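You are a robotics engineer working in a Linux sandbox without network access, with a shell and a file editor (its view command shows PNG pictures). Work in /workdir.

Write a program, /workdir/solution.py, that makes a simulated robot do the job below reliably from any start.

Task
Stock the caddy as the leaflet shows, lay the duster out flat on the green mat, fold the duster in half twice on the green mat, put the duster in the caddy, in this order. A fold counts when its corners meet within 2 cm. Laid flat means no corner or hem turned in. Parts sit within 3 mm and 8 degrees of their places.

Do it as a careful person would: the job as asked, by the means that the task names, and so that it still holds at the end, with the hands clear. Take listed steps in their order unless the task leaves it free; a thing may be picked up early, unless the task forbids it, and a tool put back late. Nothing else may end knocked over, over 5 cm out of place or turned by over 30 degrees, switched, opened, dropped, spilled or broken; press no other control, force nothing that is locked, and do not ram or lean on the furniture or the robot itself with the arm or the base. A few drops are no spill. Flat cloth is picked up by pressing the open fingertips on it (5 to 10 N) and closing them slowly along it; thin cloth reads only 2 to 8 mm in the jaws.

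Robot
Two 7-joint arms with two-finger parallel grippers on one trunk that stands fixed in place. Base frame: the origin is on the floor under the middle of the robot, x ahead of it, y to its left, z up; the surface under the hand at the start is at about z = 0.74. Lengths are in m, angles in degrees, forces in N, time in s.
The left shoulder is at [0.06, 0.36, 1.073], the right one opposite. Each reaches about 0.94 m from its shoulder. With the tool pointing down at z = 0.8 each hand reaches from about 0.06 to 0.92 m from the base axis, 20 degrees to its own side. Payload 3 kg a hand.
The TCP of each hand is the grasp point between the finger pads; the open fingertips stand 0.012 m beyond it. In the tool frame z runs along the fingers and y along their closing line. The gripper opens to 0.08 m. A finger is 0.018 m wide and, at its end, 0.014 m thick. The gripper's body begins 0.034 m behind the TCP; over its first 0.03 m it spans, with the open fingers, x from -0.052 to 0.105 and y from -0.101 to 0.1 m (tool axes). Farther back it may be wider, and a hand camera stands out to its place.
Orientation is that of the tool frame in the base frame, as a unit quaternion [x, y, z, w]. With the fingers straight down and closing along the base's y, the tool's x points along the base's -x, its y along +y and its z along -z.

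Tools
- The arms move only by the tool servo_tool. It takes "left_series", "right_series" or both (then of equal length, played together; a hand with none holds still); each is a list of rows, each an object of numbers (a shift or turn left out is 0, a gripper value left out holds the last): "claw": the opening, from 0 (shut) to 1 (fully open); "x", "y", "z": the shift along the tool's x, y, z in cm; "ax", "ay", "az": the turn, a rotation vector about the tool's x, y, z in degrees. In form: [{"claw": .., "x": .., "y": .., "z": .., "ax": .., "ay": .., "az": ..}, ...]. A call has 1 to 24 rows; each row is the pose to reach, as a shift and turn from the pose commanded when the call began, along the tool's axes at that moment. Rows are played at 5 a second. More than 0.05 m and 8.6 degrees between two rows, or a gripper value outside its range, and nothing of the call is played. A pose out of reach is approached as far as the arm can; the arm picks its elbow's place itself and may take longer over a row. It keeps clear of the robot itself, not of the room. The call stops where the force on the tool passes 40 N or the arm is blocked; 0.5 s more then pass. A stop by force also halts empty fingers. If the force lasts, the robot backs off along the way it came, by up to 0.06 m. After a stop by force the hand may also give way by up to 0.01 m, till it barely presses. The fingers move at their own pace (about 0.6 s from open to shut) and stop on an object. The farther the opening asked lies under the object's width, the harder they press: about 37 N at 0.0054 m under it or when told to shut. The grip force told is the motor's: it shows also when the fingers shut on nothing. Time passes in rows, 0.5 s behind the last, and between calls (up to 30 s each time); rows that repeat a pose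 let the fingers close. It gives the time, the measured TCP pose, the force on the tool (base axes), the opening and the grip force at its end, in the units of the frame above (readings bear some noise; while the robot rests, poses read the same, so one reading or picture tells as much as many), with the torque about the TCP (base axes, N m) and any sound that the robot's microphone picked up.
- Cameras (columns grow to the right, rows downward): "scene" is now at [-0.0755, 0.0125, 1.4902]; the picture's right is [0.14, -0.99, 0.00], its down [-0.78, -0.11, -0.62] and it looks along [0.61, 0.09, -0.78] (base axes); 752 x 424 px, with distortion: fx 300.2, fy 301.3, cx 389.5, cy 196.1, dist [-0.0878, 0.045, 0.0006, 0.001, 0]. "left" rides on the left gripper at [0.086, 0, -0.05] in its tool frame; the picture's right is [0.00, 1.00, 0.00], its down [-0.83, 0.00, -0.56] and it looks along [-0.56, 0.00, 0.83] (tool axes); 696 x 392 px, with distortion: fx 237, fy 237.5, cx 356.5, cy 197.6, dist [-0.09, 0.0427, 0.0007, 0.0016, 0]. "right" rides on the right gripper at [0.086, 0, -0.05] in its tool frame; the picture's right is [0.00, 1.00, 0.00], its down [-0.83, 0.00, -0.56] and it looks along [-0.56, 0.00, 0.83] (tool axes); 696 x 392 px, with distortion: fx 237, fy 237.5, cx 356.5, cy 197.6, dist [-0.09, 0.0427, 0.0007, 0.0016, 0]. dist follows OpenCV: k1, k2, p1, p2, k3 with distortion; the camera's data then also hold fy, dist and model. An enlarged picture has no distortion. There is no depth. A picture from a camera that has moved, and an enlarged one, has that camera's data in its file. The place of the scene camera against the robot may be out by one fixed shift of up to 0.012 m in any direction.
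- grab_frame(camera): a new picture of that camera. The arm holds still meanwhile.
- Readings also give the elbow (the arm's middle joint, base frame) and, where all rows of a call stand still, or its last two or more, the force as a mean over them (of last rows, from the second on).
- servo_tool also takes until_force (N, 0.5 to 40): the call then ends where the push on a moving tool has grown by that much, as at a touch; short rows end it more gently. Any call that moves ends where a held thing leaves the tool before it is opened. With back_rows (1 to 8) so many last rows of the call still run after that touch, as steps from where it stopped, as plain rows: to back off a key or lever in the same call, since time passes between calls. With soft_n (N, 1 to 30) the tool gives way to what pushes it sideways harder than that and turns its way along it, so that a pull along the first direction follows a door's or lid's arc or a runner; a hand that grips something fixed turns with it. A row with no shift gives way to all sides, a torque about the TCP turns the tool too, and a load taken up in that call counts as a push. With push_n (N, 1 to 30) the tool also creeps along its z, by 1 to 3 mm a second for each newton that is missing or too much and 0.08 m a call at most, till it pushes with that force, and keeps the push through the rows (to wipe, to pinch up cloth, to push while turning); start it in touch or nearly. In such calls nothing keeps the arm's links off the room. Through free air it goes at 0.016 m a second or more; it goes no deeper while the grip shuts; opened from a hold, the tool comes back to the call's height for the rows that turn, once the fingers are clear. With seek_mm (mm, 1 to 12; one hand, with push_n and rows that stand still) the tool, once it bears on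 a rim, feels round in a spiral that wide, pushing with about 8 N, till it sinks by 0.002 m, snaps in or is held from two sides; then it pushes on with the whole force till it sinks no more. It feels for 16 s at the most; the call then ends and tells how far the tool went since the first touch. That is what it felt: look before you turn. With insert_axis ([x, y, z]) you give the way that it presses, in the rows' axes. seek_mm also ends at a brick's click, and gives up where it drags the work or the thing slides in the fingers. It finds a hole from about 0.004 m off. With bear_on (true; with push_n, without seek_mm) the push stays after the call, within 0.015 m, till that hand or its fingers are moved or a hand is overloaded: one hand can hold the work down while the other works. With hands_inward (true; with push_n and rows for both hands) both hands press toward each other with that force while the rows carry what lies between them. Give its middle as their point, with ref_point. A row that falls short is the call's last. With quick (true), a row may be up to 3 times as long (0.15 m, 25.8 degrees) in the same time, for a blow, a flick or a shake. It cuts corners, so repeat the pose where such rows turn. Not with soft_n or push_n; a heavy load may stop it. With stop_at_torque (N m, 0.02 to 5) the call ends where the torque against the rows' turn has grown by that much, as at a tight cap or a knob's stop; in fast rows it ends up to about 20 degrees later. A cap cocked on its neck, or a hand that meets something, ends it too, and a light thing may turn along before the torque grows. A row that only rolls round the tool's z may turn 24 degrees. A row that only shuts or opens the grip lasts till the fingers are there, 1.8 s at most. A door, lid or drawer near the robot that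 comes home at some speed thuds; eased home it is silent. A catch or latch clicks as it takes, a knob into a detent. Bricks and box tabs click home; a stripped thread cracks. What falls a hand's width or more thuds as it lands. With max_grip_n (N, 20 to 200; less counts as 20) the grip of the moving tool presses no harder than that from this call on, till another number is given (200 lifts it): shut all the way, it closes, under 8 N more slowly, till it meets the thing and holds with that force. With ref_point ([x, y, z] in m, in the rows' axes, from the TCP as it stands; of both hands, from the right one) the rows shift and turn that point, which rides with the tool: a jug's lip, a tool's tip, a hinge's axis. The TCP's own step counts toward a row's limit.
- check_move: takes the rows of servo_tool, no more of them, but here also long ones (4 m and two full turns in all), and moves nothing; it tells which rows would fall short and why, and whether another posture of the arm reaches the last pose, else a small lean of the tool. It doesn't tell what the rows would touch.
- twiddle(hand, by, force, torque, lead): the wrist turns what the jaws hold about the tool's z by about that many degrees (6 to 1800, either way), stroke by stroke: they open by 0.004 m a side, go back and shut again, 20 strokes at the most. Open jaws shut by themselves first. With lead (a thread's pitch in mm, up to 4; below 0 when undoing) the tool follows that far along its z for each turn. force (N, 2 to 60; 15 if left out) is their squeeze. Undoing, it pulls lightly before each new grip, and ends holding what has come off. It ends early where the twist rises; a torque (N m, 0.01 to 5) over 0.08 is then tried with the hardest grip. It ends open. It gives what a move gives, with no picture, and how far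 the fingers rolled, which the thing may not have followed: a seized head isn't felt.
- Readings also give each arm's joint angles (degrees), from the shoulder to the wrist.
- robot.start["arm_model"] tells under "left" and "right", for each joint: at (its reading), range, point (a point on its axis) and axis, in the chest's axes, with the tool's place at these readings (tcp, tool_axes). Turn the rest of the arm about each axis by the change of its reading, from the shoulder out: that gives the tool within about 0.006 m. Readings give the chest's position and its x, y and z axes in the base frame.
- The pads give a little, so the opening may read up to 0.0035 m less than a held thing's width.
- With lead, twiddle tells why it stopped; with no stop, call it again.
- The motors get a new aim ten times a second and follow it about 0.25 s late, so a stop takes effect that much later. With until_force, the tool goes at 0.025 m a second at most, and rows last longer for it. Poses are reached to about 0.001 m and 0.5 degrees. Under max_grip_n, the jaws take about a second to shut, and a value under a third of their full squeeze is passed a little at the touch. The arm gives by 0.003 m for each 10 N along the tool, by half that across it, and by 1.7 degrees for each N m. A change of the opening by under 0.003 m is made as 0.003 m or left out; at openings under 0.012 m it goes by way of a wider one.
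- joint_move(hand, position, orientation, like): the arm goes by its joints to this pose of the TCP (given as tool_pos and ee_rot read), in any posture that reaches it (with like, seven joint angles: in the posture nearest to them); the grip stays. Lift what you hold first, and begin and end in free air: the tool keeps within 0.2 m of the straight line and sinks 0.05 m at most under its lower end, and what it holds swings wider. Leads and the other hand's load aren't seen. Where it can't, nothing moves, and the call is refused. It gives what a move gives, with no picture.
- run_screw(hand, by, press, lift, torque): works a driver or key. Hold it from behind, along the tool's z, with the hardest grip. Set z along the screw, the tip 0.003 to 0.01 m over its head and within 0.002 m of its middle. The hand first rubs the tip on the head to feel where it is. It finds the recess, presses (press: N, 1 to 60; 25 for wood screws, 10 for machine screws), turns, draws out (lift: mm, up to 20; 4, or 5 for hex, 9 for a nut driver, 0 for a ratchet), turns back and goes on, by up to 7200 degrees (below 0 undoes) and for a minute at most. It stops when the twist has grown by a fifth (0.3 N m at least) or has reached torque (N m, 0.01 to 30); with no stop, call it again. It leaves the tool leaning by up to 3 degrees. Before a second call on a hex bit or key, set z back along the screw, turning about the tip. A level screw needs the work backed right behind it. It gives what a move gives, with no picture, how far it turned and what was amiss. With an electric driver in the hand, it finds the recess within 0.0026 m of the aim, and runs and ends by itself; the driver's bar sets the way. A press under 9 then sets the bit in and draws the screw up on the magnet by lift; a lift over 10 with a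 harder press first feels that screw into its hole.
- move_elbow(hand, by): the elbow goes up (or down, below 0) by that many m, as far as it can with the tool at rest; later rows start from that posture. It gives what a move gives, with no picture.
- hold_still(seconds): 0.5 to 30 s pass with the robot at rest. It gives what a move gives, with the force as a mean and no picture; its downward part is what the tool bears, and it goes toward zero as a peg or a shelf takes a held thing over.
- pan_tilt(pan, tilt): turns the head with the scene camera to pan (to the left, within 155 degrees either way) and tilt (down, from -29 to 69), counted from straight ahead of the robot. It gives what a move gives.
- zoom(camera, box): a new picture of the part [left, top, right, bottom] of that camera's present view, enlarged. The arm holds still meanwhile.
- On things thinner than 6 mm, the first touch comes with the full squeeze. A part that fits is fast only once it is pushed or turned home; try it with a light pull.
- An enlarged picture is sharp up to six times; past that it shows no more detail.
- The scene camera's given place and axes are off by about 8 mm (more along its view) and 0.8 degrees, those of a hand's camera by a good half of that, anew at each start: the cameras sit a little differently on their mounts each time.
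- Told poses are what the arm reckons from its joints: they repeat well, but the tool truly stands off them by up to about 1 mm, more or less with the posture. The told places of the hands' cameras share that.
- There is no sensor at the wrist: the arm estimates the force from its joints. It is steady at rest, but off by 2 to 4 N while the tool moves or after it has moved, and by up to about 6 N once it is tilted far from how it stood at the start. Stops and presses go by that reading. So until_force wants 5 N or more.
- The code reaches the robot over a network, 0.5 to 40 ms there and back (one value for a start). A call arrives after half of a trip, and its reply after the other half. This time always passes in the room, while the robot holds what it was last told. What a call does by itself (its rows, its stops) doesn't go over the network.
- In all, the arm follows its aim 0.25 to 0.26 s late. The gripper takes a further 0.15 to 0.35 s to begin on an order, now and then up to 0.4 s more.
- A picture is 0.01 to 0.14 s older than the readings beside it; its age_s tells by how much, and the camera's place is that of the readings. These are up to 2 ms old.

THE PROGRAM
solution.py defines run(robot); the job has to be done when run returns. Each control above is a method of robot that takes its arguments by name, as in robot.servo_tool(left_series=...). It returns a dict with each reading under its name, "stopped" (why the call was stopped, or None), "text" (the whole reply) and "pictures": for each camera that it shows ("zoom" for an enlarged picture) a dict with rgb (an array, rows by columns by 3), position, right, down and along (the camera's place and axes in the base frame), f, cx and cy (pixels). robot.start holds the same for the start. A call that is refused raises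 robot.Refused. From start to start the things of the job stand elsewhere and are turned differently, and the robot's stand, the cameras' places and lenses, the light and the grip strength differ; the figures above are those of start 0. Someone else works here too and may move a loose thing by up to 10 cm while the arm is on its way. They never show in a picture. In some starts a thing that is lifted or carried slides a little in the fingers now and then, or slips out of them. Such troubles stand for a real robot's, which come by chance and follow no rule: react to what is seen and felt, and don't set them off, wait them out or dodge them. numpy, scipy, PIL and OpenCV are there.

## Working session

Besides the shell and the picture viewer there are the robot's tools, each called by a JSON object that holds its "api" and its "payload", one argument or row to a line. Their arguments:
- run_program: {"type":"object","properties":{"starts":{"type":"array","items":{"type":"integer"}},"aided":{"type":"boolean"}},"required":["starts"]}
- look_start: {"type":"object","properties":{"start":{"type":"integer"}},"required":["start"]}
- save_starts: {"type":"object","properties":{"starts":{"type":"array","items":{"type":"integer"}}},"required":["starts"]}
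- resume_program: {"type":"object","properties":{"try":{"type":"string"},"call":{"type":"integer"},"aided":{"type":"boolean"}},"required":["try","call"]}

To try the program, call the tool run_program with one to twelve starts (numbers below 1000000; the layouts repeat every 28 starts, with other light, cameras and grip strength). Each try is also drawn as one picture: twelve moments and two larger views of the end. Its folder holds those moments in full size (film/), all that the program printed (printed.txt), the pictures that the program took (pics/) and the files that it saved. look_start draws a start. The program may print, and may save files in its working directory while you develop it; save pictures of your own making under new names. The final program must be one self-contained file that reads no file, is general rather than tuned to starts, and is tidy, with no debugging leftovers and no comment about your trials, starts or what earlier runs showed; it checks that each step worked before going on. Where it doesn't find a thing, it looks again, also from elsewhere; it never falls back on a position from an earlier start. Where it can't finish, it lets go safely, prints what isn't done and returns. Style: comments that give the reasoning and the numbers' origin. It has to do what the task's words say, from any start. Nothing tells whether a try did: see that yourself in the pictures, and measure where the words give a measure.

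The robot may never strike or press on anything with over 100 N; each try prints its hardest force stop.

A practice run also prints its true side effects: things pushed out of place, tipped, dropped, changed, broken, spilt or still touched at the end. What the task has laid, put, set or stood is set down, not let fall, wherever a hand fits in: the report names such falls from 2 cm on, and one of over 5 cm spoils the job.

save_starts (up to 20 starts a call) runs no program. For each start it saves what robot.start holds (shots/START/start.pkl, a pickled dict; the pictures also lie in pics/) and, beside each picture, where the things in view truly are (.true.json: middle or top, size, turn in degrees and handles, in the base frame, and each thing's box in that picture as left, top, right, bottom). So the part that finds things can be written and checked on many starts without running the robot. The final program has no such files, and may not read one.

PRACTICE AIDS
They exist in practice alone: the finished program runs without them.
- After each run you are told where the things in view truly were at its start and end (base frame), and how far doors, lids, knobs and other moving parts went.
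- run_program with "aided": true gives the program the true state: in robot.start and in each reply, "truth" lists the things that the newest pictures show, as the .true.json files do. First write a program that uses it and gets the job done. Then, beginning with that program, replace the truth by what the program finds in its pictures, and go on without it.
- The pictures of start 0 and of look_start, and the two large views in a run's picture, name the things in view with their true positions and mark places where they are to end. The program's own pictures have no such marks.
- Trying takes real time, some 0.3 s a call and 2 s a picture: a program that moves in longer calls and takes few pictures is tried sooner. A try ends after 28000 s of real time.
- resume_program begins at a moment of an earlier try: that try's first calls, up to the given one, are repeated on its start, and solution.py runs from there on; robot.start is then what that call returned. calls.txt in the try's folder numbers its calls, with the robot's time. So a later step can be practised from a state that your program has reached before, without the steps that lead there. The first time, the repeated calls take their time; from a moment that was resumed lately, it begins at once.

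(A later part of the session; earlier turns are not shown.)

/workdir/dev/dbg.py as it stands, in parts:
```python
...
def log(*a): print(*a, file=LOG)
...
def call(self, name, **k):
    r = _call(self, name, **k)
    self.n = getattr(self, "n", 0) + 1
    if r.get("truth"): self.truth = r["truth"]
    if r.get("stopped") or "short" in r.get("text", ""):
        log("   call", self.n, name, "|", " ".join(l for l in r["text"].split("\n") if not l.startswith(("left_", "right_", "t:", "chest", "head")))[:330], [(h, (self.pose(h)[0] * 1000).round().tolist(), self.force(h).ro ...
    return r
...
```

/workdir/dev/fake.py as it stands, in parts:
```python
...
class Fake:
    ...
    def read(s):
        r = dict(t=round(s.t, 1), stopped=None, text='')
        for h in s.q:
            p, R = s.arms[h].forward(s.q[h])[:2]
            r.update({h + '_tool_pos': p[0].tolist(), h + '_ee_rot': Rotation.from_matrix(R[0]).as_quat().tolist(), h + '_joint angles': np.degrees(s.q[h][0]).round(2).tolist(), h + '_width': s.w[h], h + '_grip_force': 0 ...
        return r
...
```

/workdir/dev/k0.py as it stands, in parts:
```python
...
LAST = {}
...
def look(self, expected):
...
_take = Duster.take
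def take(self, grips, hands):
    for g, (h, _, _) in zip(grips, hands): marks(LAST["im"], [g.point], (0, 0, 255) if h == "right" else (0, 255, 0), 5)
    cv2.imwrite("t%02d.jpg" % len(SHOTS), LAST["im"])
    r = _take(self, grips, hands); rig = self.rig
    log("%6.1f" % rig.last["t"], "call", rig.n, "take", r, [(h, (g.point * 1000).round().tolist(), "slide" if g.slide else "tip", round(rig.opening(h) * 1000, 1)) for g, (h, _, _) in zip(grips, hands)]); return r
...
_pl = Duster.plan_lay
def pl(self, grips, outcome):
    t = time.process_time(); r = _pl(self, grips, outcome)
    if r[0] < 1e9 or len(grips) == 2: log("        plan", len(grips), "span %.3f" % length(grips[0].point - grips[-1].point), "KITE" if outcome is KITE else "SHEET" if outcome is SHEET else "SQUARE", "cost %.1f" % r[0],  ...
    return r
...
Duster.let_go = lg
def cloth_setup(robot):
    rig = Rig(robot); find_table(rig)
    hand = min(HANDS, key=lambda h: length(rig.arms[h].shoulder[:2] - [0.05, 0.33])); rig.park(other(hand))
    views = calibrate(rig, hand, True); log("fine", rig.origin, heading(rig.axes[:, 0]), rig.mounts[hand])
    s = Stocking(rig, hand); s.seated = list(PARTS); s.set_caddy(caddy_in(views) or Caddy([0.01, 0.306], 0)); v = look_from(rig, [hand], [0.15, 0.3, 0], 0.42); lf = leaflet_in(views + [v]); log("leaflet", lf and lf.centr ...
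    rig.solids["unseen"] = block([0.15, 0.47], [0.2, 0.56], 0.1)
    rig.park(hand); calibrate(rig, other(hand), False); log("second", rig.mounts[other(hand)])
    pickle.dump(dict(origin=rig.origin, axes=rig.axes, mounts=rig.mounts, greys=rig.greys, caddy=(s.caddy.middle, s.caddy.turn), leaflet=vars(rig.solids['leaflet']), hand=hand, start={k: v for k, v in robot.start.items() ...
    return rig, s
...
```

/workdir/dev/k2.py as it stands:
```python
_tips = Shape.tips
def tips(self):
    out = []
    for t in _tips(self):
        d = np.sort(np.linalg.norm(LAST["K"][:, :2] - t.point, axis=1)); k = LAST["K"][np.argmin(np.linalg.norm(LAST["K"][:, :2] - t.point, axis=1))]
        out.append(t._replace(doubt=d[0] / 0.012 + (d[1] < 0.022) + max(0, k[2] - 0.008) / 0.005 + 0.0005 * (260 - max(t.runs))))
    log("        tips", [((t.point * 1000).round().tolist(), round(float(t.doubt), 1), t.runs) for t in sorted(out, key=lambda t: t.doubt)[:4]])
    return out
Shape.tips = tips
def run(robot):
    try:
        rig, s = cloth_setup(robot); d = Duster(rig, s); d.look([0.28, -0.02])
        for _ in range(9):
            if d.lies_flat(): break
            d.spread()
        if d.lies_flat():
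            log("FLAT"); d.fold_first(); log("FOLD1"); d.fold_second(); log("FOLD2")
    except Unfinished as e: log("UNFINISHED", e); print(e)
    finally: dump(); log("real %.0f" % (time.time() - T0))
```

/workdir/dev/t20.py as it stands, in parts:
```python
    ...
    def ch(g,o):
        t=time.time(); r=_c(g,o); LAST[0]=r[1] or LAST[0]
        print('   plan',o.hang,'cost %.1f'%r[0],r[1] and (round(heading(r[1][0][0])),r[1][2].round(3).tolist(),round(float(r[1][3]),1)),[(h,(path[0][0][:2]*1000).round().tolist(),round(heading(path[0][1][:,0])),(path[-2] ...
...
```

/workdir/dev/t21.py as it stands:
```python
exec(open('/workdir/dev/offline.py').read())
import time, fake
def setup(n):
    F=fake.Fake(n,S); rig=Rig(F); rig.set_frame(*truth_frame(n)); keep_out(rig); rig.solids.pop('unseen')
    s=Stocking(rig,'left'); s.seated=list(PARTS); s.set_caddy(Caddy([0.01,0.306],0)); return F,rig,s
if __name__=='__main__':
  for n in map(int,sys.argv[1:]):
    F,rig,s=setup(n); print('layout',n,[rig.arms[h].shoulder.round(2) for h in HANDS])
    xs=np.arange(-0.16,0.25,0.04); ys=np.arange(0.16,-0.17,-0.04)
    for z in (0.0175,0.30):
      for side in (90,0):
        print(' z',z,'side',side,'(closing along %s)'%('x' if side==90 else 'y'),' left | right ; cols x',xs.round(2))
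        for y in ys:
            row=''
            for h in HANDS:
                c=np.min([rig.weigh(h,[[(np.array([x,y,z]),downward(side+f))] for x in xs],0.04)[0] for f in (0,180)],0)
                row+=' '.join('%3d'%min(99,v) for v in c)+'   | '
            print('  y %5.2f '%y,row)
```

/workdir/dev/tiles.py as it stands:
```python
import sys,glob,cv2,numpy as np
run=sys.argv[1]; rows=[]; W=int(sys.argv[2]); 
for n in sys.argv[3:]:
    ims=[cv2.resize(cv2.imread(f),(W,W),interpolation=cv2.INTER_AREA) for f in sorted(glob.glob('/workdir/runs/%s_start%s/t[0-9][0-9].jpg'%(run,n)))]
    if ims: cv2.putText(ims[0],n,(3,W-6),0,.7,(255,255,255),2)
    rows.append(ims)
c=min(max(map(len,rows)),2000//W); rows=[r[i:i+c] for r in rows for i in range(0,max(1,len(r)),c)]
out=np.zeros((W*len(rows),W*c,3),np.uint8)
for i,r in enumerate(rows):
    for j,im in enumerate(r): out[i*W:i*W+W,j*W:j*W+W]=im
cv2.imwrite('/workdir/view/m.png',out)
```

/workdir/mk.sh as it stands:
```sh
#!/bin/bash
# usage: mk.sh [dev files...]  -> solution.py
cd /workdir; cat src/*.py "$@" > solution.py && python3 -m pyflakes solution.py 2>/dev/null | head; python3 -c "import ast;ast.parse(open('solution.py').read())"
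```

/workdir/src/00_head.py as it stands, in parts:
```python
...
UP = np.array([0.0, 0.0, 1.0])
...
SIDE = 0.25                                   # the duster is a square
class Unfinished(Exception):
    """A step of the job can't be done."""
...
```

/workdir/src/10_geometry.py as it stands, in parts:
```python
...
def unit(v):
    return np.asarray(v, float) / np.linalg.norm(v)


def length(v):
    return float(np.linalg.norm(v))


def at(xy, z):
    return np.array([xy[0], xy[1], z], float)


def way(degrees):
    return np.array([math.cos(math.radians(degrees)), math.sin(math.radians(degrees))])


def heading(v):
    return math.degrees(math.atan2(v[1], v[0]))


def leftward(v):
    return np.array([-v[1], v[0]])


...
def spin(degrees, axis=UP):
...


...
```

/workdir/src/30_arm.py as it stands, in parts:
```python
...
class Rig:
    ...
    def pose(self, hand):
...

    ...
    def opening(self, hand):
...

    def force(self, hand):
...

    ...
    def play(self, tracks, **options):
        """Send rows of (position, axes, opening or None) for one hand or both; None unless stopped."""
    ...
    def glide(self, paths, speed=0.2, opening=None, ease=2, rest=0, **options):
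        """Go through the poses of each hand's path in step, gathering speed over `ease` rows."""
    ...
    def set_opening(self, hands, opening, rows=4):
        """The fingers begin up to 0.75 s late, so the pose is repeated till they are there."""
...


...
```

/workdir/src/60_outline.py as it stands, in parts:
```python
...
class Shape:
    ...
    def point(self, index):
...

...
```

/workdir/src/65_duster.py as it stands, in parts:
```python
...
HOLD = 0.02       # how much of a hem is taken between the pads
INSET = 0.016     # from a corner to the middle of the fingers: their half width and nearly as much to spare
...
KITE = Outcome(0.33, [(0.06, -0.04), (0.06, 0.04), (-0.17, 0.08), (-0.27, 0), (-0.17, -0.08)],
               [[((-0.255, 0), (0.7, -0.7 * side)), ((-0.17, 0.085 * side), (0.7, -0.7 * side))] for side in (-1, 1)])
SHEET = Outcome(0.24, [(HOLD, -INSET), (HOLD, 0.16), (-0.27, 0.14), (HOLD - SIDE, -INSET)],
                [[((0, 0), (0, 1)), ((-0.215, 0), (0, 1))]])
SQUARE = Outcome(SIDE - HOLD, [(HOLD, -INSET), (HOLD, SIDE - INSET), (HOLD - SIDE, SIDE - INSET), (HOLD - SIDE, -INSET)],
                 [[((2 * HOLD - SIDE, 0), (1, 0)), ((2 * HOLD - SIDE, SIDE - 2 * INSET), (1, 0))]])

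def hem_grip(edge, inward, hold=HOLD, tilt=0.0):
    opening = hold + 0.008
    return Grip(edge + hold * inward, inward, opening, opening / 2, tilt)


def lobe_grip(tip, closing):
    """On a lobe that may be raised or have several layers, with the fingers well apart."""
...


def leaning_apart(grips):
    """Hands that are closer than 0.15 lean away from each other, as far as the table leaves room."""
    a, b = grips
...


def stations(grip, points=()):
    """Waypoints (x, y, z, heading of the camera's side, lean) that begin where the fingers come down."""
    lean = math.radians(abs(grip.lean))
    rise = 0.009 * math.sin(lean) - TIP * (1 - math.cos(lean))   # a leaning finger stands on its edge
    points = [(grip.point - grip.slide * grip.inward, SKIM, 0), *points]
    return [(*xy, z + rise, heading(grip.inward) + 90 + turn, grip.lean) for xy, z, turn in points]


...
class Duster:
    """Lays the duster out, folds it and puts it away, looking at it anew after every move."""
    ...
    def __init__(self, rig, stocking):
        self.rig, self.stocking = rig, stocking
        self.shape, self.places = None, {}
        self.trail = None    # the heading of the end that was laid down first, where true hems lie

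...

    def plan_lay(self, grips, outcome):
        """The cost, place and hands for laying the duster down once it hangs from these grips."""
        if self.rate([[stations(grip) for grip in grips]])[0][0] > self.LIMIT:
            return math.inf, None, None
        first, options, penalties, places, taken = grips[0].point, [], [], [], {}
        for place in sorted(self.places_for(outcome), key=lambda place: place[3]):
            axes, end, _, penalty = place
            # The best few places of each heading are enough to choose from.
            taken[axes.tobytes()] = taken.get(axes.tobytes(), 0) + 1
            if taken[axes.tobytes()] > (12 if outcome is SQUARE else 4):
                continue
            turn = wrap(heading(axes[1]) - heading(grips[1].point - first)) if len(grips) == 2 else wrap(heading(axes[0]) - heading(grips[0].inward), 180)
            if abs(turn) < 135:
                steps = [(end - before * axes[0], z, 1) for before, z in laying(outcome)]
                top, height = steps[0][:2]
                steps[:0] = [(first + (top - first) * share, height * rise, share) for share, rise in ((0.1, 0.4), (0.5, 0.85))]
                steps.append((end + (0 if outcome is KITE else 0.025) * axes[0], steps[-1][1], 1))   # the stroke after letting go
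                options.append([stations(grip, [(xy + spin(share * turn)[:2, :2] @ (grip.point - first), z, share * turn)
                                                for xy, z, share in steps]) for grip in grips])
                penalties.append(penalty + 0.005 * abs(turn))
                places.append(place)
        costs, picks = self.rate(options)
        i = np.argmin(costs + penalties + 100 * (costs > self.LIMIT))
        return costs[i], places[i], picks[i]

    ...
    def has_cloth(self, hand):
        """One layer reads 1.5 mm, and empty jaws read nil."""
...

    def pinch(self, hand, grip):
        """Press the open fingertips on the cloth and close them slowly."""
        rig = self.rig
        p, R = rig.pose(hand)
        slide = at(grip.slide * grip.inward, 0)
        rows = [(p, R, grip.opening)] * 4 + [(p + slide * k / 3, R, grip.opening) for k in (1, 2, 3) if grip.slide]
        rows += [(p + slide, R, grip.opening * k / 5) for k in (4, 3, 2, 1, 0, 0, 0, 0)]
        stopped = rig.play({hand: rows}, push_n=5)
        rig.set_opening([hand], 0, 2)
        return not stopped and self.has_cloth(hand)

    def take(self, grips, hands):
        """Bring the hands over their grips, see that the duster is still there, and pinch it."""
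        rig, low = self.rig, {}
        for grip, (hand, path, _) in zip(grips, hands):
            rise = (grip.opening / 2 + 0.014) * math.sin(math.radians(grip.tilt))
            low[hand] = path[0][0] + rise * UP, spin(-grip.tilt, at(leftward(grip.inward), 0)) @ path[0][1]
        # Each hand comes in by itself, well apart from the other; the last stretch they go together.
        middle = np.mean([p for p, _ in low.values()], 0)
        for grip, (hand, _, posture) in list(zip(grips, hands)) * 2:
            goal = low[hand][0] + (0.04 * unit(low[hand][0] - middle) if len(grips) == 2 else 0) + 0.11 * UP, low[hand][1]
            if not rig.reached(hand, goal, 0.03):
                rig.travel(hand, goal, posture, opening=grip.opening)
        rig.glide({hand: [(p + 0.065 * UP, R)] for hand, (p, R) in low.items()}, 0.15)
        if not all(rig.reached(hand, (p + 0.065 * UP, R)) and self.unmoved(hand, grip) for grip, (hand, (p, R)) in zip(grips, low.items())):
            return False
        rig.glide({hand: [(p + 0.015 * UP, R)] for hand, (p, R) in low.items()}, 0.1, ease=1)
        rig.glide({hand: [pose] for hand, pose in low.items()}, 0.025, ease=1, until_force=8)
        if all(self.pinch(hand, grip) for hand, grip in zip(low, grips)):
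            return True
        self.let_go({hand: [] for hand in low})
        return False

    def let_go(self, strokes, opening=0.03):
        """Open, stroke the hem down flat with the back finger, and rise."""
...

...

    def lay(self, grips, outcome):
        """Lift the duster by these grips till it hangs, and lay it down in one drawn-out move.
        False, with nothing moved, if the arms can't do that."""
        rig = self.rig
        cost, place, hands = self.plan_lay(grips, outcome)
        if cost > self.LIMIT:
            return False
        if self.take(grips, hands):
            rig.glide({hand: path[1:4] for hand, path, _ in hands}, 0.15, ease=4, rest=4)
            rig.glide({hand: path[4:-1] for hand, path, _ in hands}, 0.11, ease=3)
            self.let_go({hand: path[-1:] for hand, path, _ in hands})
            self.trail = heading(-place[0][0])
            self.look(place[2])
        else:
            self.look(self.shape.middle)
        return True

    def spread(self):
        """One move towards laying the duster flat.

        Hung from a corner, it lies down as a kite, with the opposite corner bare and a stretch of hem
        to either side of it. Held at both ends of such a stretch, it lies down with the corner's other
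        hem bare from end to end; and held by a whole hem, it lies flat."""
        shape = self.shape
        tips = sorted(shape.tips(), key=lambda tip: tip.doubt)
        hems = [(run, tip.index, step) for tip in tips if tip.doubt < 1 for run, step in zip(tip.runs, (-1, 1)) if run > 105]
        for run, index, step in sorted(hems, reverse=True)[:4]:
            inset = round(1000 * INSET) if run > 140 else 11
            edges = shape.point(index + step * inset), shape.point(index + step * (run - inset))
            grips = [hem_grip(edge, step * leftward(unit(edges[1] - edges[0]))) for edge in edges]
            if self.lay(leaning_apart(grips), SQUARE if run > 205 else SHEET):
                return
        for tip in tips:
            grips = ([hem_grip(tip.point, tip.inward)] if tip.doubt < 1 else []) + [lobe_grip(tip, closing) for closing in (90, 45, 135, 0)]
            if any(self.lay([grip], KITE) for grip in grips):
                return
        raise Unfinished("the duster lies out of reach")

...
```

View /workdir/view/m.png

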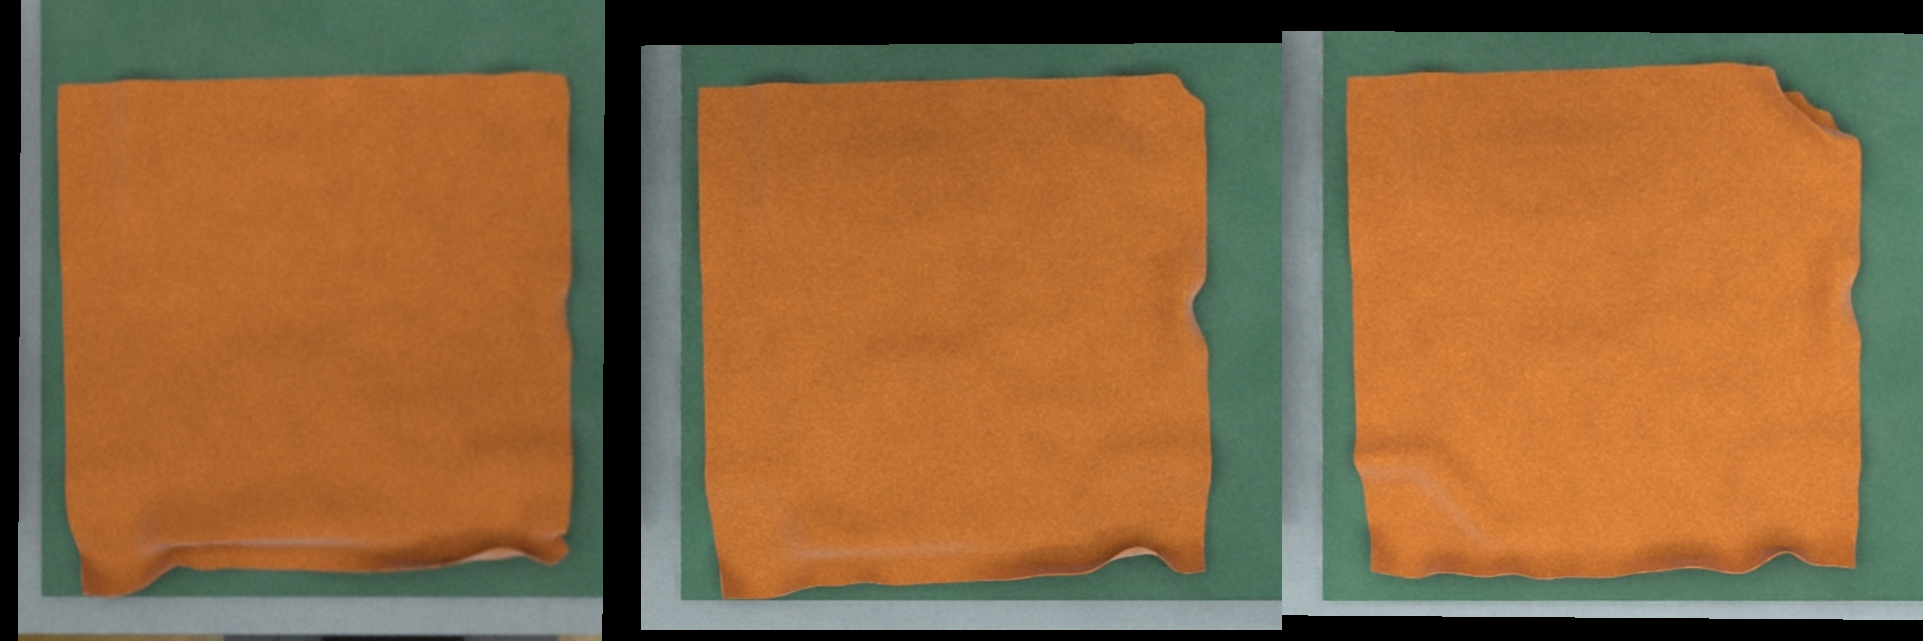

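```bash
cd /workdir && python3 - <<'E'
s=open('src/65_duster.py').read()
s=s.replace('''def hem_grip(edge, inward, hold=HOLD, tilt=0.0):''','''def hem_grip(edge, inward, hold=HOLD, tilt=1.5):''')
s=s.replace('''def stations(grip, points=()):''','''def spaced(paths, span):
    """The hands' paths, with the second hand's (if any) moved along the line between them to this span."""
    first, *second = paths
    return dict(paths, **{hand: [(p + span * unit(q - p), R) for (p, _), (q, R) in zip(paths[first], paths[hand])] for hand in second})


def stations(grip, points=()):''')
old=s[s.index("    def pinch(self, hand, grip):"):s.index("    def take(self, grips, hands):")]
new='''    def pinch(self, hand, grip, low):
        """Press the open fingertips on the cloth and close them slowly. The arm gives by 3 mm for
        10 N, so it is sent some 2 mm deeper than the cloth lies."""
        rig = self.rig
        touched = rig.glide({hand: [low]}, 0.02, ease=1, until_force=8)
        p, R = rig.pose(hand)
        p, slide = p - (0.0025 if touched else 0.0037) * UP, at(grip.slide * grip.inward, 0)
        rows = [(p, R, grip.opening)] * 3 + [(p + slide * k / 3, R, grip.opening) for k in (1, 2, 3) if grip.slide]
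        rows += [(p + slide, R, grip.opening * k / 5) for k in (4, 3, 2, 1, 0, 0, 0, 0)]
        rig.play({hand: rows})
        rig.set_opening([hand], 0, 3)
        return self.has_cloth(hand)

'''
s=s.replace(old,new)
s=s.replace('''        rig.glide({hand: [pose] for hand, pose in low.items()}, 0.025, ease=1, until_force=8)
        if all(self.pinch(hand, grip) for hand, grip in zip(low, grips)):
            return True
        self.let_go({hand: [] for hand in low})
''','''        if all(self.pinch(hand, grip, low[hand]) for hand, grip in zip(low, grips)) and all(map(self.has_cloth, low)):
            self.misses = 0
            return True
        self.misses += 1
        self.let_go({hand: [] for hand in low})
''')
s=s.replace('''        self.trail = None ''','''        self.misses = 0      # pinches in a row that have come up empty
        self.trail = None ''')
s=s.replace('''    def plan_lay(self, grips, outcome):
        """The cost, place and hands for laying the duster down once it hangs from these grips."""''','''    def plan_lay(self, grips, outcome, span):
        """The cost, place and hands for laying the duster down once it hangs from these grips."""''')
s=s.replace('''                options.append([stations(grip, [(xy + spin(share * turn)[:2, :2] @ (grip.point - first), z, share * turn)
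                                                for xy, z, share in steps]) for grip in grips])''','''                options.append([stations(grip, [(xy + i * span * way(heading(grip.point - first) + share * turn), z, share * turn)
                                                for xy, z, share in steps]) for i, grip in enumerate(grips)])''')
old=s[s.index("    def lay(self, grips, outcome):"):s.index("    def spread(self):")]
new='''    def lay(self, grips, outcome, span=0.0):
        """Lift the duster by these grips till it hangs, draw them apart to `span` or till the hem is
        taut, and lay it down in one drawn-out move. False, with nothing moved, if the arms can't."""
        rig = self.rig
        cost, place, hands = self.plan_lay(grips, outcome, span)
        if cost > self.LIMIT:
            return False
        if not self.take(grips, hands):
            self.look(self.shape.middle)
            return True

        def stretch(first, last, span):
            return spaced({hand: path[first:last] for hand, path, _ in hands}, span)

        rig.glide(stretch(1, 4, length(grips[-1].point - grips[0].point)), 0.15, ease=4, rest=4)
        if len(grips) == 2:
            rig.glide(stretch(3, 4, span), 0.01, ease=1, until_force=5)
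            span = length(rig.pose("left")[0] - rig.pose("right")[0])
        rig.glide(stretch(4, -1, span), 0.11, ease=3)
        self.let_go(stretch(-1, None, span))
        self.trail = heading(-place[0][0])
        self.look(place[2])
        return True

'''
s=s.replace(old,new)
old=s[s.index("        for run, index, step in sorted(hems"):s.index('''        raise Unfinished("the duster lies out of reach")''')]
new='''        hold = HOLD + 0.005 * min(self.misses, 3)
        for run, index, step in sorted(hems, reverse=True)[:4]:
            inset = round(1000 * INSET) if run > 140 else 11
            edges = shape.point(index + step * inset), shape.point(index + step * (run - inset))
            grips = leaning_apart([hem_grip(edge, step * leftward(unit(edges[1] - edges[0])), hold) for edge in edges])
            if self.lay(grips, *((SQUARE, SIDE - 2 * INSET) if run > 205 else (SHEET, (run - 2 * inset) / 1000))):
                return
        for tip in tips:
            flat = [hem_grip(tip.point, tip.inward, hold + 0.003)] if tip.doubt < 1 and self.misses < 2 else []
            if any(self.lay([grip], KITE) for grip in flat + [lobe_grip(tip, closing) for closing in (90, 45, 135, 0)]):
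                return
'''
s=s.replace(old,new)
open('src/65_duster.py','w').write(s)
s=open('dev/k0.py').read()
s=s.replace("def pl(self, grips, outcome):\n    t = time.process_time(); r = _pl(self, grips, outcome)","def pl(self, grips, outcome, span):\n    t = time.process_time(); r = _pl(self, grips, outcome, span)")
s=s.replace('''"span %.3f" % length(grips[0].point - grips[-1].point),''','''"span %.3f->%.3f" % (length(grips[0].point - grips[-1].point), span),''')
s=s.replace("def cloth_setup(robot):",'''_pinch = Duster.pinch
def pinch(self, hand, grip, low):
    r = _pinch(self, hand, grip, low); rig = self.rig
    log("        pinch", hand, r, "w %.1f z %.1f" % (1000 * rig.opening(hand), 1000 * rig.pose(hand)[0][2]), "F", rig.force(hand).round(), "open %.0f lean %.0f" % (1000 * grip.opening, grip.lean)); return r
Duster.pinch = pinch
def cloth_setup(robot):''')
open('dev/k0.py','w').write(s)
s=open('dev/dbg.py').read()
s=s.replace('''if not l.startswith(("left_", "right_", "t:", "chest", "head")))[:330]''','''if not l.startswith(("left_", "right_", "t:", "chest", "head", "left joints", "right joints", "stops so")))[:150]''')
open('dev/dbg.py','w').write(s)
E
cat dev/t20.py
```

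```text
exec(open('/workdir/dev/t21.py').read().split("if __name__")[0])
LEAF={0:(.278,-2),2:(.236,-5),8:(.222,-3),7:(.264,-1),14:(.266,0),15:(.28,-3),23:(.262,-1),4:(.276,-1),22:(.236,-3),19:(.23,4),1:(.238,3),3:(.248,0)}
def poly(P):
    P=np.array(P,float); return Shape(np.concatenate([np.linspace(P[i-1],P[i],int(length(P[i]-P[i-1])*1000),endpoint=False) for i in range(len(P))]),True,None)
def setup2(n):
    F,rig,s=setup(n); x,t=LEAF[n]; axes=spin(t)@spin(20,[0,1,0])
    rig.solids['leaflet']=Solid([x,0.29,0]+axes@[0.03,0,0.142],[0.03,0.24,0.145],axes); return F,rig,s
TRUE=[]
_t=Shape.tips
Shape.tips=lambda s:[t._replace(doubt=min(length(t.point-k) for k in TRUE)/0.01) for t in _t(s)]
for n in map(int,sys.argv[1:]):
    F,rig,s=setup2(n); d=Duster(rig,s)
    d.look=lambda e: None; d.unmoved=lambda *a: True; d.has_cloth=lambda h: True
    _c=d.plan_lay; LAST=[None]
    def ch(g,o):
        t=time.time(); r=_c(g,o); LAST[0]=r[1] or LAST[0]
        print('   plan',o.hang,'cost %.1f'%r[0],r[1] and (round(heading(r[1][0][0])),r[1][2].round(3).tolist(),round(float(r[1][3]),1)),[(h,(path[0][0][:2]*1000).round().tolist(),round(heading(path[0][1][:,0])),(path[-2][0][:2]*1000).round().tolist()) for h,path,q in r[2] or []],'%.1fs'%(time.time()-t)); return r
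    d.plan_lay=ch; print(n)
    _f=d.plan_fold
    def pf(*a):
        r=_f(*a); print('   fold cost %.1f'%r[0],[(h,(path[0][0][:2]*1000).round().tolist(),round(heading(path[0][1][:,0])),(path[-2][0][:2]*1000).round().tolist()) for h,path,q in r[2]]); return r
    d.plan_fold=pf
    def put(P,true): P=np.array(P)@LAST[0][0]+LAST[0][1]; d.shape=poly(P); TRUE[:]=P[true]
    try:
        d.shape=poly([[.2,-.02],[.25,-.1],[.38,-.08],[.33,.04]]); TRUE[:]=[np.array([.2,-.005])]; d.spread()
        put([(0.03, -0.02), (0.03, 0.02), (-0.185, 0.085), (-0.27, 0), (-0.2, -0.07)],[3]); d.spread()
        put(SHEET.outline,[0,3]); d.spread()
        put(SQUARE.outline,[2,3]); d.spread(); put(SQUARE.outline,[0]); print('  sq',d.lies_flat()); d.fold_first()
        put([(HOLD, -INSET), (HOLD, SIDE - INSET), (HOLD - SIDE/2, SIDE - INSET), (HOLD - SIDE/2, -INSET)],[0]); d.fold_second(); print('  t',F.t,F.short[:5])
    except Unfinished as e: print(e)
```

```bash
cd /workdir && python3 - <<'E'
s=open('dev/t20.py').read()
s=s.replace("def ch(g,o):\n        t=time.time(); r=_c(g,o);","def ch(g,o,sp):\n        t=time.time(); r=_c(g,o,sp);")
s=s.replace("LAST=[None]","LAST=[None]; rig.n=0; os.chdir('/tmp')\n    if hasattr(S,'LAST'): S.LAST.update(im=np.zeros((300,300,3),np.uint8),K=np.random.rand(4,3))")
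open('dev/t20.py','w').write(s)
E
./mk.sh dev/dbg.py dev/k0.py dev/k2.py; python3 dev/t20.py 0 2>&1 | cut -c1-200
```

```text
0
   plan 0.33 cost 3.0 (75, [-0.01, 0.02], 0.2) [('left', [215.0, -24.0], -18, [17.0, 121.0])] 2.9s
   plan 0.24 cost 0.0 (-150, [0.01, 0.0], 0.1) [('right', [-53.0, -127.0], -60, [-62.0, -125.0]), ('left', [-102.0, -42.0], 120, [-111.0, -40.0])] 5.3s
   plan 0.23 cost 0.2 (174, [0.009, 0.018], 2.1) [('right', [-61.0, -136.0], -150, [-107.0, -79.0]), ('left', [128.0, -27.0], 30, [-84.0, 137.0])] 5.9s
   plan 0.23 cost 5.3 (-102, [0.0, -0.009], 0.7) [('left', [139.0, 114.0], 84, [-128.0, -89.0]), ('right', [116.0, -103.0], -96, [85.0, -134.0])] 4.4s
  sq True
   fold cost 4.2 [('right', [131.0, 84.0], 168, [85.0, -134.0]), ('left', [-82.0, 130.0], 168, [-128.0, -89.0])]
   fold cost 0.0 [('left', [-128.0, -46.0], 78, [87.0, -91.0])]
  t 227.09999999999656 [(73.5, 'left', 0.004)]
```

{"api": "run_program", "payload": {
  "starts": [0,8,2,14,19,1],
  "aided": true
}}

```text
start 0: the program ran to its end; ended at 383 s after 182 calls; force stops 0; side effects: none; picture: runs/031_start0/film.png
truly, at the start (base frame, m): graphite tube middle [0.495, 0.454, 0.767], turned -4.0 degrees; brass slide middle [0.368, 0.49, 0.77], turned 4.0 degrees; fret oil bottle middle [0.646, 0.491, 0.777], turned -171.0 degrees; string wax stick middle [0.29, 0.421, 0.774], turned -73.0 degrees; guitar polish bottle middle [0.616, 0.416, 0.785], turned 46.0 degrees; soundhole humidifier middle [0.541, 0.492, 0.777], turned 73.0 degrees; duster middle [0.69, -0.06, 0.756], its own corners [[0.599, -0.012, 0.75], [0.599, -0.071, 0.744], [0.789, -0.057, 0.741], [0.726, 0.032, 0.745]], 31% lying open; green mat top [0.437, 0.017, 0.742], turned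 90.0 degrees; caddy top [0.422, 0.323, 0.746], turned 90.0 degrees; burnt valve middle [0.585, -0.322, 0.829], turned -90.0 degrees; thumb nut middle [0.585, -0.36, 0.886], turned -90.0 degrees; retainer bar middle [0.585, -0.36, 0.874], turned -90.0 degrees; pickup cover middle [0.417, 0.668, 0.751], turned -90.0 degrees; amplifier chassis middle [0.62, -0.36, 0.815], turned -90.0 degrees; burnt valve middle [0.585, -0.398, 0.829], turned -90.0 degrees; black coil middle [0.389, 0.968, 0.746], turned -90.0 degrees
truly, at the end (base frame, m): graphite tube middle [0.495, 0.454, 0.767], turned -4.0 degrees; brass slide middle [0.368, 0.49, 0.77], turned 4.0 degrees; fret oil bottle middle [0.646, 0.491, 0.777], turned -171.0 degrees; string wax stick middle [0.29, 0.421, 0.774], turned -73.0 degrees; guitar polish bottle middle [0.616, 0.416, 0.785], turned 46.0 degrees; soundhole humidifier middle [0.541, 0.492, 0.777], turned 73.0 degrees; duster middle [0.414, 0.013, 0.755], its own corners [[0.395, -0.001, 0.751], [0.487, 0.11, 0.743], [0.395, 0.051, 0.755], [0.41, -0.137, 0.751]], 37% lying open; green mat top [0.437, 0.017, 0.742], turned 90.0 degrees; caddy top [0.422, 0.323, 0.746], turned 90.0 degrees; caddy middle [0.447, 0.323, 0.755], turned -90.0 degrees; scrap tray middle [0.487, -0.635, 0.756], turned -90.0 degrees; small pickup ring middle [0.487, -0.85, 0.757], turned 0.0 degrees

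start 8: the program ran to its end; ended at 477 s after 200 calls; force stops 1, the hardest at 40 N; side effects: none; picture: runs/031_start8/film.png
truly, at the start (base frame, m): graphite tube middle [0.351, 0.453, 0.767], turned 12.0 degrees; brass slide middle [0.376, 0.491, 0.77], turned -85.0 degrees; fret oil bottle middle [0.456, 0.49, 0.777], turned -96.0 degrees; string wax stick middle [0.606, 0.347, 0.774], turned 132.0 degrees; guitar polish bottle middle [0.315, 0.508, 0.785], turned 4.0 degrees; soundhole humidifier middle [0.547, 0.494, 0.777], turned 149.0 degrees; duster middle [0.753, -0.038, 0.756], its own corners [[0.696, 0.028, 0.741], [0.669, -0.048, 0.744], [0.854, -0.053, 0.741], [0.805, 0.043, 0.748]], 29% lying open; green mat top [0.437, 0.017, 0.742], turned 90.0 degrees; caddy top [0.422, 0.323, 0.746], turned 90.0 degrees; pickup cover middle [0.417, 0.668, 0.751], turned -90.0 degrees; burnt valve middle [0.585, -0.322, 0.829], turned -90.0 degrees; thumb nut middle [0.585, -0.36, 0.886], turned -90.0 degrees; retainer bar middle [0.585, -0.36, 0.874], turned -90.0 degrees; black coil middle [0.389, 0.968, 0.746], turned -90.0 degrees; pole piece middle [0.547, 0.743, 0.76], turned -90.0 degrees; pole piece middle [0.547, 0.71, 0.76], turned -90.0 degrees
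truly, at the end (base frame, m): graphite tube middle [0.351, 0.453, 0.767], turned 12.0 degrees; brass slide middle [0.376, 0.491, 0.77], turned -85.0 degrees; fret oil bottle middle [0.456, 0.49, 0.777], turned -96.0 degrees; string wax stick middle [0.606, 0.347, 0.774], turned 132.0 degrees; guitar polish bottle middle [0.315, 0.508, 0.785], turned 4.0 degrees; soundhole humidifier middle [0.547, 0.494, 0.777], turned 149.0 degrees; duster middle [0.423, 0.001, 0.744], its own corners [[0.31, -0.136, 0.745], [0.554, -0.1, 0.751], [0.524, 0.146, 0.743], [0.298, 0.092, 0.755]], 96% lying open; green mat top [0.437, 0.017, 0.742], turned 90.0 degrees; caddy top [0.422, 0.323, 0.746], turned 90.0 degrees; thumb nut middle [0.585, -0.36, 0.886], turned -90.0 degrees; burnt valve middle [0.585, -0.322, 0.829], turned -90.0 degrees; pickup cover middle [0.417, 0.668, 0.751], turned -90.0 degrees; retainer bar middle [0.585, -0.36, 0.874], turned -90.0 degrees

start 2: the program ran to its end; ended at 289 s after 148 calls; force stops 0; side effects: none; picture: runs/031_start2/film.png
truly, at the start (base frame, m): graphite tube middle [0.292, 0.54, 0.767], turned -44.0 degrees; brass slide middle [0.341, 0.575, 0.77], turned 46.0 degrees; fret oil bottle middle [0.555, 0.57, 0.777], turned -100.0 degrees; string wax stick middle [0.615, 0.42, 0.774], turned 86.0 degrees; guitar polish bottle middle [0.491, 0.599, 0.785], turned -91.0 degrees; soundhole humidifier middle [0.656, 0.535, 0.777], turned -101.0 degrees; duster middle [0.748, 0.074, 0.76], its own corners [[0.673, 0.127, 0.741], [0.677, 0.07, 0.744], [0.845, 0.007, 0.741], [0.813, 0.14, 0.743]], 29% lying open; green mat top [0.437, 0.117, 0.742], turned 90.0 degrees; caddy top [0.422, 0.423,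 0.746], turned 90.0 degrees; caddy middle [0.447, 0.423, 0.755], turned -90.0 degrees; pickup cover middle [0.417, 0.768, 0.751], turned -90.0 degrees; pole piece middle [0.547, 0.744, 0.76], turned -90.0 degrees; pole piece middle [0.597, 0.744, 0.76], turned -90.0 degrees; pole piece middle [0.547, 0.777, 0.76], turned -90.0 degrees; burnt valve middle [0.585, -0.222, 0.829], turned -90.0 degrees; thumb nut middle [0.585, -0.26, 0.886], turned -90.0 degrees
truly, at the end (base frame, m): graphite tube middle [0.292, 0.54, 0.767], turned -44.0 degrees; brass slide middle [0.341, 0.575, 0.77], turned 46.0 degrees; fret oil bottle middle [0.555, 0.57, 0.777], turned -100.0 degrees; string wax stick middle [0.615, 0.42, 0.774], turned 86.0 degrees; guitar polish bottle middle [0.491, 0.599, 0.785], turned -91.0 degrees; soundhole humidifier middle [0.656, 0.535, 0.777], turned -101.0 degrees; duster middle [0.488, 0.09, 0.752], its own corners [[0.325, 0.042, 0.752], [0.485, 0.084, 0.743], [0.617, 0.049, 0.743], [0.567, 0.079, 0.765]], 32% lying open; green mat top [0.437, 0.117, 0.742], turned 90.0 degrees; caddy top [0.422, 0.423, 0.746], turned 90.0 degrees; thumb nut middle [0.585, -0.26, 0.886], turned -90.0 degrees; burnt valve middle [0.585, -0.222, 0.829], turned -90.0 degrees; retainer bar middle [0.585, -0.26, 0.874], turned -90.0 degrees; small pickup ring middle [0.487, -0.75, 0.757], turned 0.0 degrees; burnt valve middle [0.585, -0.298, 0.829], turned -90.0 degrees

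start 14: the program ran to its end; ended at 388 s after 185 calls; force stops 1, the hardest at 40 N; side effects: none; picture: runs/031_start14/film.png
truly, at the start (base frame, m): graphite tube middle [0.66, 0.592, 0.767], turned -173.0 degrees; brass slide middle [0.458, 0.623, 0.77], turned -165.0 degrees; fret oil bottle middle [0.521, 0.616, 0.777], turned 9.0 degrees; string wax stick middle [0.66, 0.635, 0.774], turned -116.0 degrees; guitar polish bottle middle [0.664, 0.446, 0.785], turned -166.0 degrees; soundhole humidifier middle [0.707, 0.603, 0.777], turned 29.0 degrees; duster middle [0.775, 0.093, 0.754], its own corners [[0.725, 0.155, 0.741], [0.673, 0.104, 0.752], [0.881, 0.059, 0.741], [0.804, 0.184, 0.742]], 36% lying open; green mat top [0.487, 0.167, 0.742], turned 90.0 degrees; caddy top [0.472, 0.473, 0.746], turned 90.0 degrees; thumb nut middle [0.635, -0.21, 0.886], turned -90.0 degrees; burnt valve middle [0.635, -0.172, 0.829], turned -90.0 degrees; retainer bar middle [0.635, -0.21, 0.874], turned -90.0 degrees; burnt valve middle [0.635, -0.248, 0.829], turned -90.0 degrees; pickup cover middle [0.467, 0.818, 0.751], turned -90.0 degrees; amplifier chassis middle [0.67, -0.21, 0.815], turned -90.0 degrees
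truly, at the end (base frame, m): graphite tube middle [0.66, 0.592, 0.767], turned -173.0 degrees; brass slide middle [0.458, 0.623, 0.77], turned -165.0 degrees; fret oil bottle middle [0.521, 0.616, 0.777], turned 9.0 degrees; string wax stick middle [0.66, 0.635, 0.774], turned -116.0 degrees; guitar polish bottle middle [0.664, 0.446, 0.785], turned -166.0 degrees; soundhole humidifier middle [0.707, 0.603, 0.777], turned 29.0 degrees; duster middle [0.461, 0.129, 0.751], its own corners [[0.34, 0.047, 0.743], [0.426, 0.063, 0.761], [0.639, 0.152, 0.752], [0.461, 0.161, 0.743]], 41% lying open; green mat top [0.487, 0.167, 0.742], turned 90.0 degrees; caddy top [0.472, 0.473, 0.746], turned 90.0 degrees; thumb nut middle [0.635, -0.21, 0.886], turned -90.0 degrees; burnt valve middle [0.635, -0.172, 0.829], turned -90.0 degrees; retainer bar middle [0.635, -0.21, 0.874], turned -90.0 degrees; burnt valve middle [0.635, -0.248, 0.829], turned -90.0 degrees; amplifier chassis middle [0.67, -0.21, 0.815], turned -90.0 degrees

start 19: the program ran to its end; ended at 559 s after 234 calls; force stops 1, the hardest at 40 N; side effects: none; picture: runs/031_start19/film.png
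truly, at the start (base frame, m): graphite tube middle [0.336, 0.491, 0.767], turned 106.0 degrees; brass slide middle [0.295, 0.487, 0.77], turned -102.0 degrees; fret oil bottle middle [0.402, 0.472, 0.777], turned -80.0 degrees; string wax stick middle [0.291, 0.407, 0.774], turned 44.0 degrees; guitar polish bottle middle [0.559, 0.482, 0.785], turned -117.0 degrees; soundhole humidifier middle [0.456, 0.477, 0.777], turned -139.0 degrees; duster middle [0.705, -0.035, 0.756], its own corners [[0.654, 0.038, 0.741], [0.603, -0.033, 0.747], [0.806, -0.081, 0.741], [0.785, 0.028, 0.742]], 30% lying open; green mat top [0.437, 0.017, 0.742], turned 90.0 degrees; caddy top [0.422, 0.323, 0.746], turned 90.0 degrees; caddy middle [0.447, 0.323, 0.755], turned -90.0 degrees; thumb nut middle [0.585, -0.36, 0.886], turned -90.0 degrees; burnt valve middle [0.585, -0.322, 0.829], turned -90.0 degrees; retainer bar middle [0.585, -0.36, 0.874], turned -90.0 degrees; leaflet middle [0.737, 0.294, 0.873], turned -85.0 degrees; pickup cover middle [0.417, 0.668, 0.751], turned -90.0 degrees; pole piece middle [0.547, 0.644, 0.76], turned -90.0 degrees
truly, at the end (base frame, m): graphite tube middle [0.336, 0.491, 0.767], turned 106.0 degrees; brass slide middle [0.295, 0.487, 0.77], turned -102.0 degrees; fret oil bottle middle [0.402, 0.472, 0.777], turned -80.0 degrees; string wax stick middle [0.291, 0.407, 0.774], turned 44.0 degrees; guitar polish bottle middle [0.559, 0.482, 0.785], turned -117.0 degrees; soundhole humidifier middle [0.456, 0.477, 0.777], turned -139.0 degrees; duster middle [0.403, -0.009, 0.754], its own corners [[0.4, -0.045, 0.756], [0.486, 0.118, 0.754], [0.428, -0.1, 0.766], [0.301, -0.099, 0.743]], 40% lying open; green mat top [0.437, 0.017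, 0.742], turned 90.0 degrees; caddy top [0.422, 0.323, 0.746], turned 90.0 degrees; pickup cover middle [0.417, 0.668, 0.751], turned -90.0 degrees; thumb nut middle [0.585, -0.36, 0.886], turned -90.0 degrees; burnt valve middle [0.585, -0.322, 0.829], turned -90.0 degrees; retainer bar middle [0.585, -0.36, 0.874], turned -90.0 degrees

start 1: the program ran to its end; ended at 523 s after 228 calls; force stops 1, the hardest at 40 N; side effects: none; picture: runs/031_start1/film.png
truly, at the start (base frame, m): graphite tube middle [0.34, 0.468, 0.767], turned 81.0 degrees; brass slide middle [0.287, 0.4, 0.77], turned -102.0 degrees; fret oil bottle middle [0.529, 0.477, 0.777], turned -50.0 degrees; string wax stick middle [0.43, 0.481, 0.774], turned 30.0 degrees; guitar polish bottle middle [0.617, 0.39, 0.785], turned 44.0 degrees; soundhole humidifier middle [0.582, 0.494, 0.777], turned -107.0 degrees; duster middle [0.75, -0.026, 0.756], its own corners [[0.706, 0.028, 0.741], [0.672, -0.032, 0.746], [0.851, -0.085, 0.741], [0.789, 0.06, 0.743]], 31% lying open; green mat top [0.437, 0.017, 0.742], turned 90.0 degrees; caddy top [0.422, 0.323, 0.746], turned 90.0 degrees; caddy middle [0.447, 0.323, 0.755], turned -90.0 degrees; pickup cover middle [0.417, 0.668, 0.751], turned -90.0 degrees; pole piece middle [0.547, 0.644, 0.76], turned -90.0 degrees; pole piece middle [0.547, 0.677, 0.76], turned -90.0 degrees; pole piece middle [0.597, 0.644, 0.76], turned -90.0 degrees; burnt valve middle [0.585, -0.322, 0.829], turned -90.0 degrees; pole piece middle [0.547, 0.71, 0.76], turned -90.0 degrees
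truly, at the end (base frame, m): graphite tube middle [0.34, 0.468, 0.767], turned 81.0 degrees; brass slide middle [0.287, 0.4, 0.77], turned -102.0 degrees; fret oil bottle middle [0.529, 0.477, 0.777], turned -50.0 degrees; string wax stick middle [0.43, 0.481, 0.774], turned 30.0 degrees; guitar polish bottle middle [0.617, 0.39, 0.785], turned 44.0 degrees; soundhole humidifier middle [0.582, 0.494, 0.777], turned -107.0 degrees; duster middle [0.398, 0.01, 0.757], its own corners [[0.439, -0.015, 0.75], [0.467, 0.111, 0.742], [0.4, -0.033, 0.747], [0.315, -0.067, 0.747]], 30% lying open; green mat top [0.437, 0.017, 0.742], turned 90.0 degrees; caddy top [0.422, 0.323, 0.746], turned 90.0 degrees; caddy middle [0.447, 0.323, 0.755], turned -90.0 degrees; scrap tray middle [0.487, -0.635, 0.756], turned -90.0 degrees; small pickup ring middle [0.487, -0.85, 0.757], turned 0.0 degrees
```

```bash
cd /workdir && python3 dev/tiles.py 031 198 0 8 2 14 19 1; for n in 0 8 2 14 19 1; do echo "== $n"; grep -E "pinch|stopped|UNFIN|MOVED" runs/031_start$n/log.txt | sed -e 's/the commanded pose.*\[(/[(/' -e 's/ *pinch //' -e 's/servo_tool | //' | cut -c1-170 | awk '{ if ($1=="call") print "\n" $0; else printf "%s %s w%s z%s | ", substr($1,1,1), substr($2,1,1), $4, $6 }'; echo; done
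```

```text
== 0
l T w1.8 z14.9 | l T w2.0 z15.0 | l T w1.7 z15.0 | l T w1.4 z14.8 | l T w2.0 z14.0 | l T w2.1 z15.7 | 
   call 136 stopped in row 4 (left hand): the force on the tool changed by as much as was asked; [('left', [37.0, 105.0, 24.0], [-1.0, -1.0, 3.0])]
l T w1.8 z19.9 | l T w2.0 z15.1 | l T w2.2 z15.3 | 
== 8
l T w2.3 z14.5 | l T w1.5 z15.3 | l T w1.9 z14.4 | l T w1.5 z15.9 | l T w1.5 z15.5 | l T w1.9 z15.8 | r T w1.5 z15.6 | l T w1.9 z15.8 | 
   call 146 stopped in row 9 (left hand): the force on the tool changed by as much as was asked; [('left', [194.0, 97.0, 305.0], [-0.0, -2.0, -2.0]), ('right', [172.0, -1

   call 163 stopped in row 3 (left hand): the force on the tool passed its limit at 40 N (the readings are from after the stop); [('left', [-87.0, 134.0, 15.0], [-1.0, 0.
l T w1.5 z15.4 | r T w1.5 z16.0 | r T w1.9 z16.9 | l T w1.5 z15.3 | 
== 2
r T w2.6 z16.2 | M l w z | l T w1.7 z15.4 | M l w z | M l w z | M l w z | M l w z | M l w z | 
== 14
l T w2.4 z14.5 | l F w0.0 z16.7 | l T w1.8 z16.3 | l T w1.9 z15.6 | l T w8.8 z16.6 | l T w1.9 z15.3 | 
   call 135 stopped in row 6 (left hand): the force on the tool passed its limit at 40 N (the readings are from after the stop); [('left', [-58.0, -99.0, 14.0], [-1.0, -1
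l T w1.8 z14.3 | l T w2.4 z16.2 | l T w1.8 z15.7 | 
== 19
r T w2.2 z15.0 | r T w1.7 z17.6 | l T w2.9 z18.0 | l T w2.2 z15.3 | 
   call 151 stopped in row 8 (right hand): the force on the tool passed its limit at 40 N (the readings are from after the stop); [('right', [65.0, 103.0, 14.0], [-1.0, -
r T w1.9 z14.4 | r T w1.7 z17.7 | l T w2.4 z17.4 | l T w1.9 z15.4 | r T w7.2 z15.5 | 
   call 203 stopped in row 21 (right hand): the held thing left the tool; [('left', [129.0, 93.0, 289.0], [-0.0, -0.0, -0.0]), ('right', [169.0, -104.0, 289.0], [-1.0, -1
l T w1.9 z16.1 | 
== 1
l T w1.6 z15.9 | l T w1.8 z15.4 | 
   call 76 stopped in row 10 (right hand): the held thing left the tool; [('right', [-51.0, 22.0, 19.0], [1.0, -1.0, 0.0])]
r T w2.1 z19.0 | l T w1.8 z17.7 | l T w1.6 z17.3 | r T w6.7 z18.4 | 
   call 104 stopped in row 5 (right hand): the held thing left the tool; [('left', [131.0, 4.0, 75.0], [1.0, 1.0, -3.0]), ('right', [83.0, -97.0, 75.0], [-0.0, -0.0, -2.0

   call 106 stopped in row 19 (left hand): the force on the tool changed by as much as was asked; [('left', [129.0, 43.0, 141.0], [2.0, 0.0, -3.0]), ('right', [110.0, -56
l T w0.9 z15.4 | l T w1.6 z15.4 | r T w1.8 z15.1 | 
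   call 164 stopped in row 8 (left hand): the force on the tool passed its limit at 40 N (the readings are from after the stop); [('left', [-146.0, 51.0, 16.0], [0.0, 0.0
l T w2.1 z15.6 | r T w2.1 z16.0 | l T w2.3 z17.2 | l T w2.1 z15.4 | 
```

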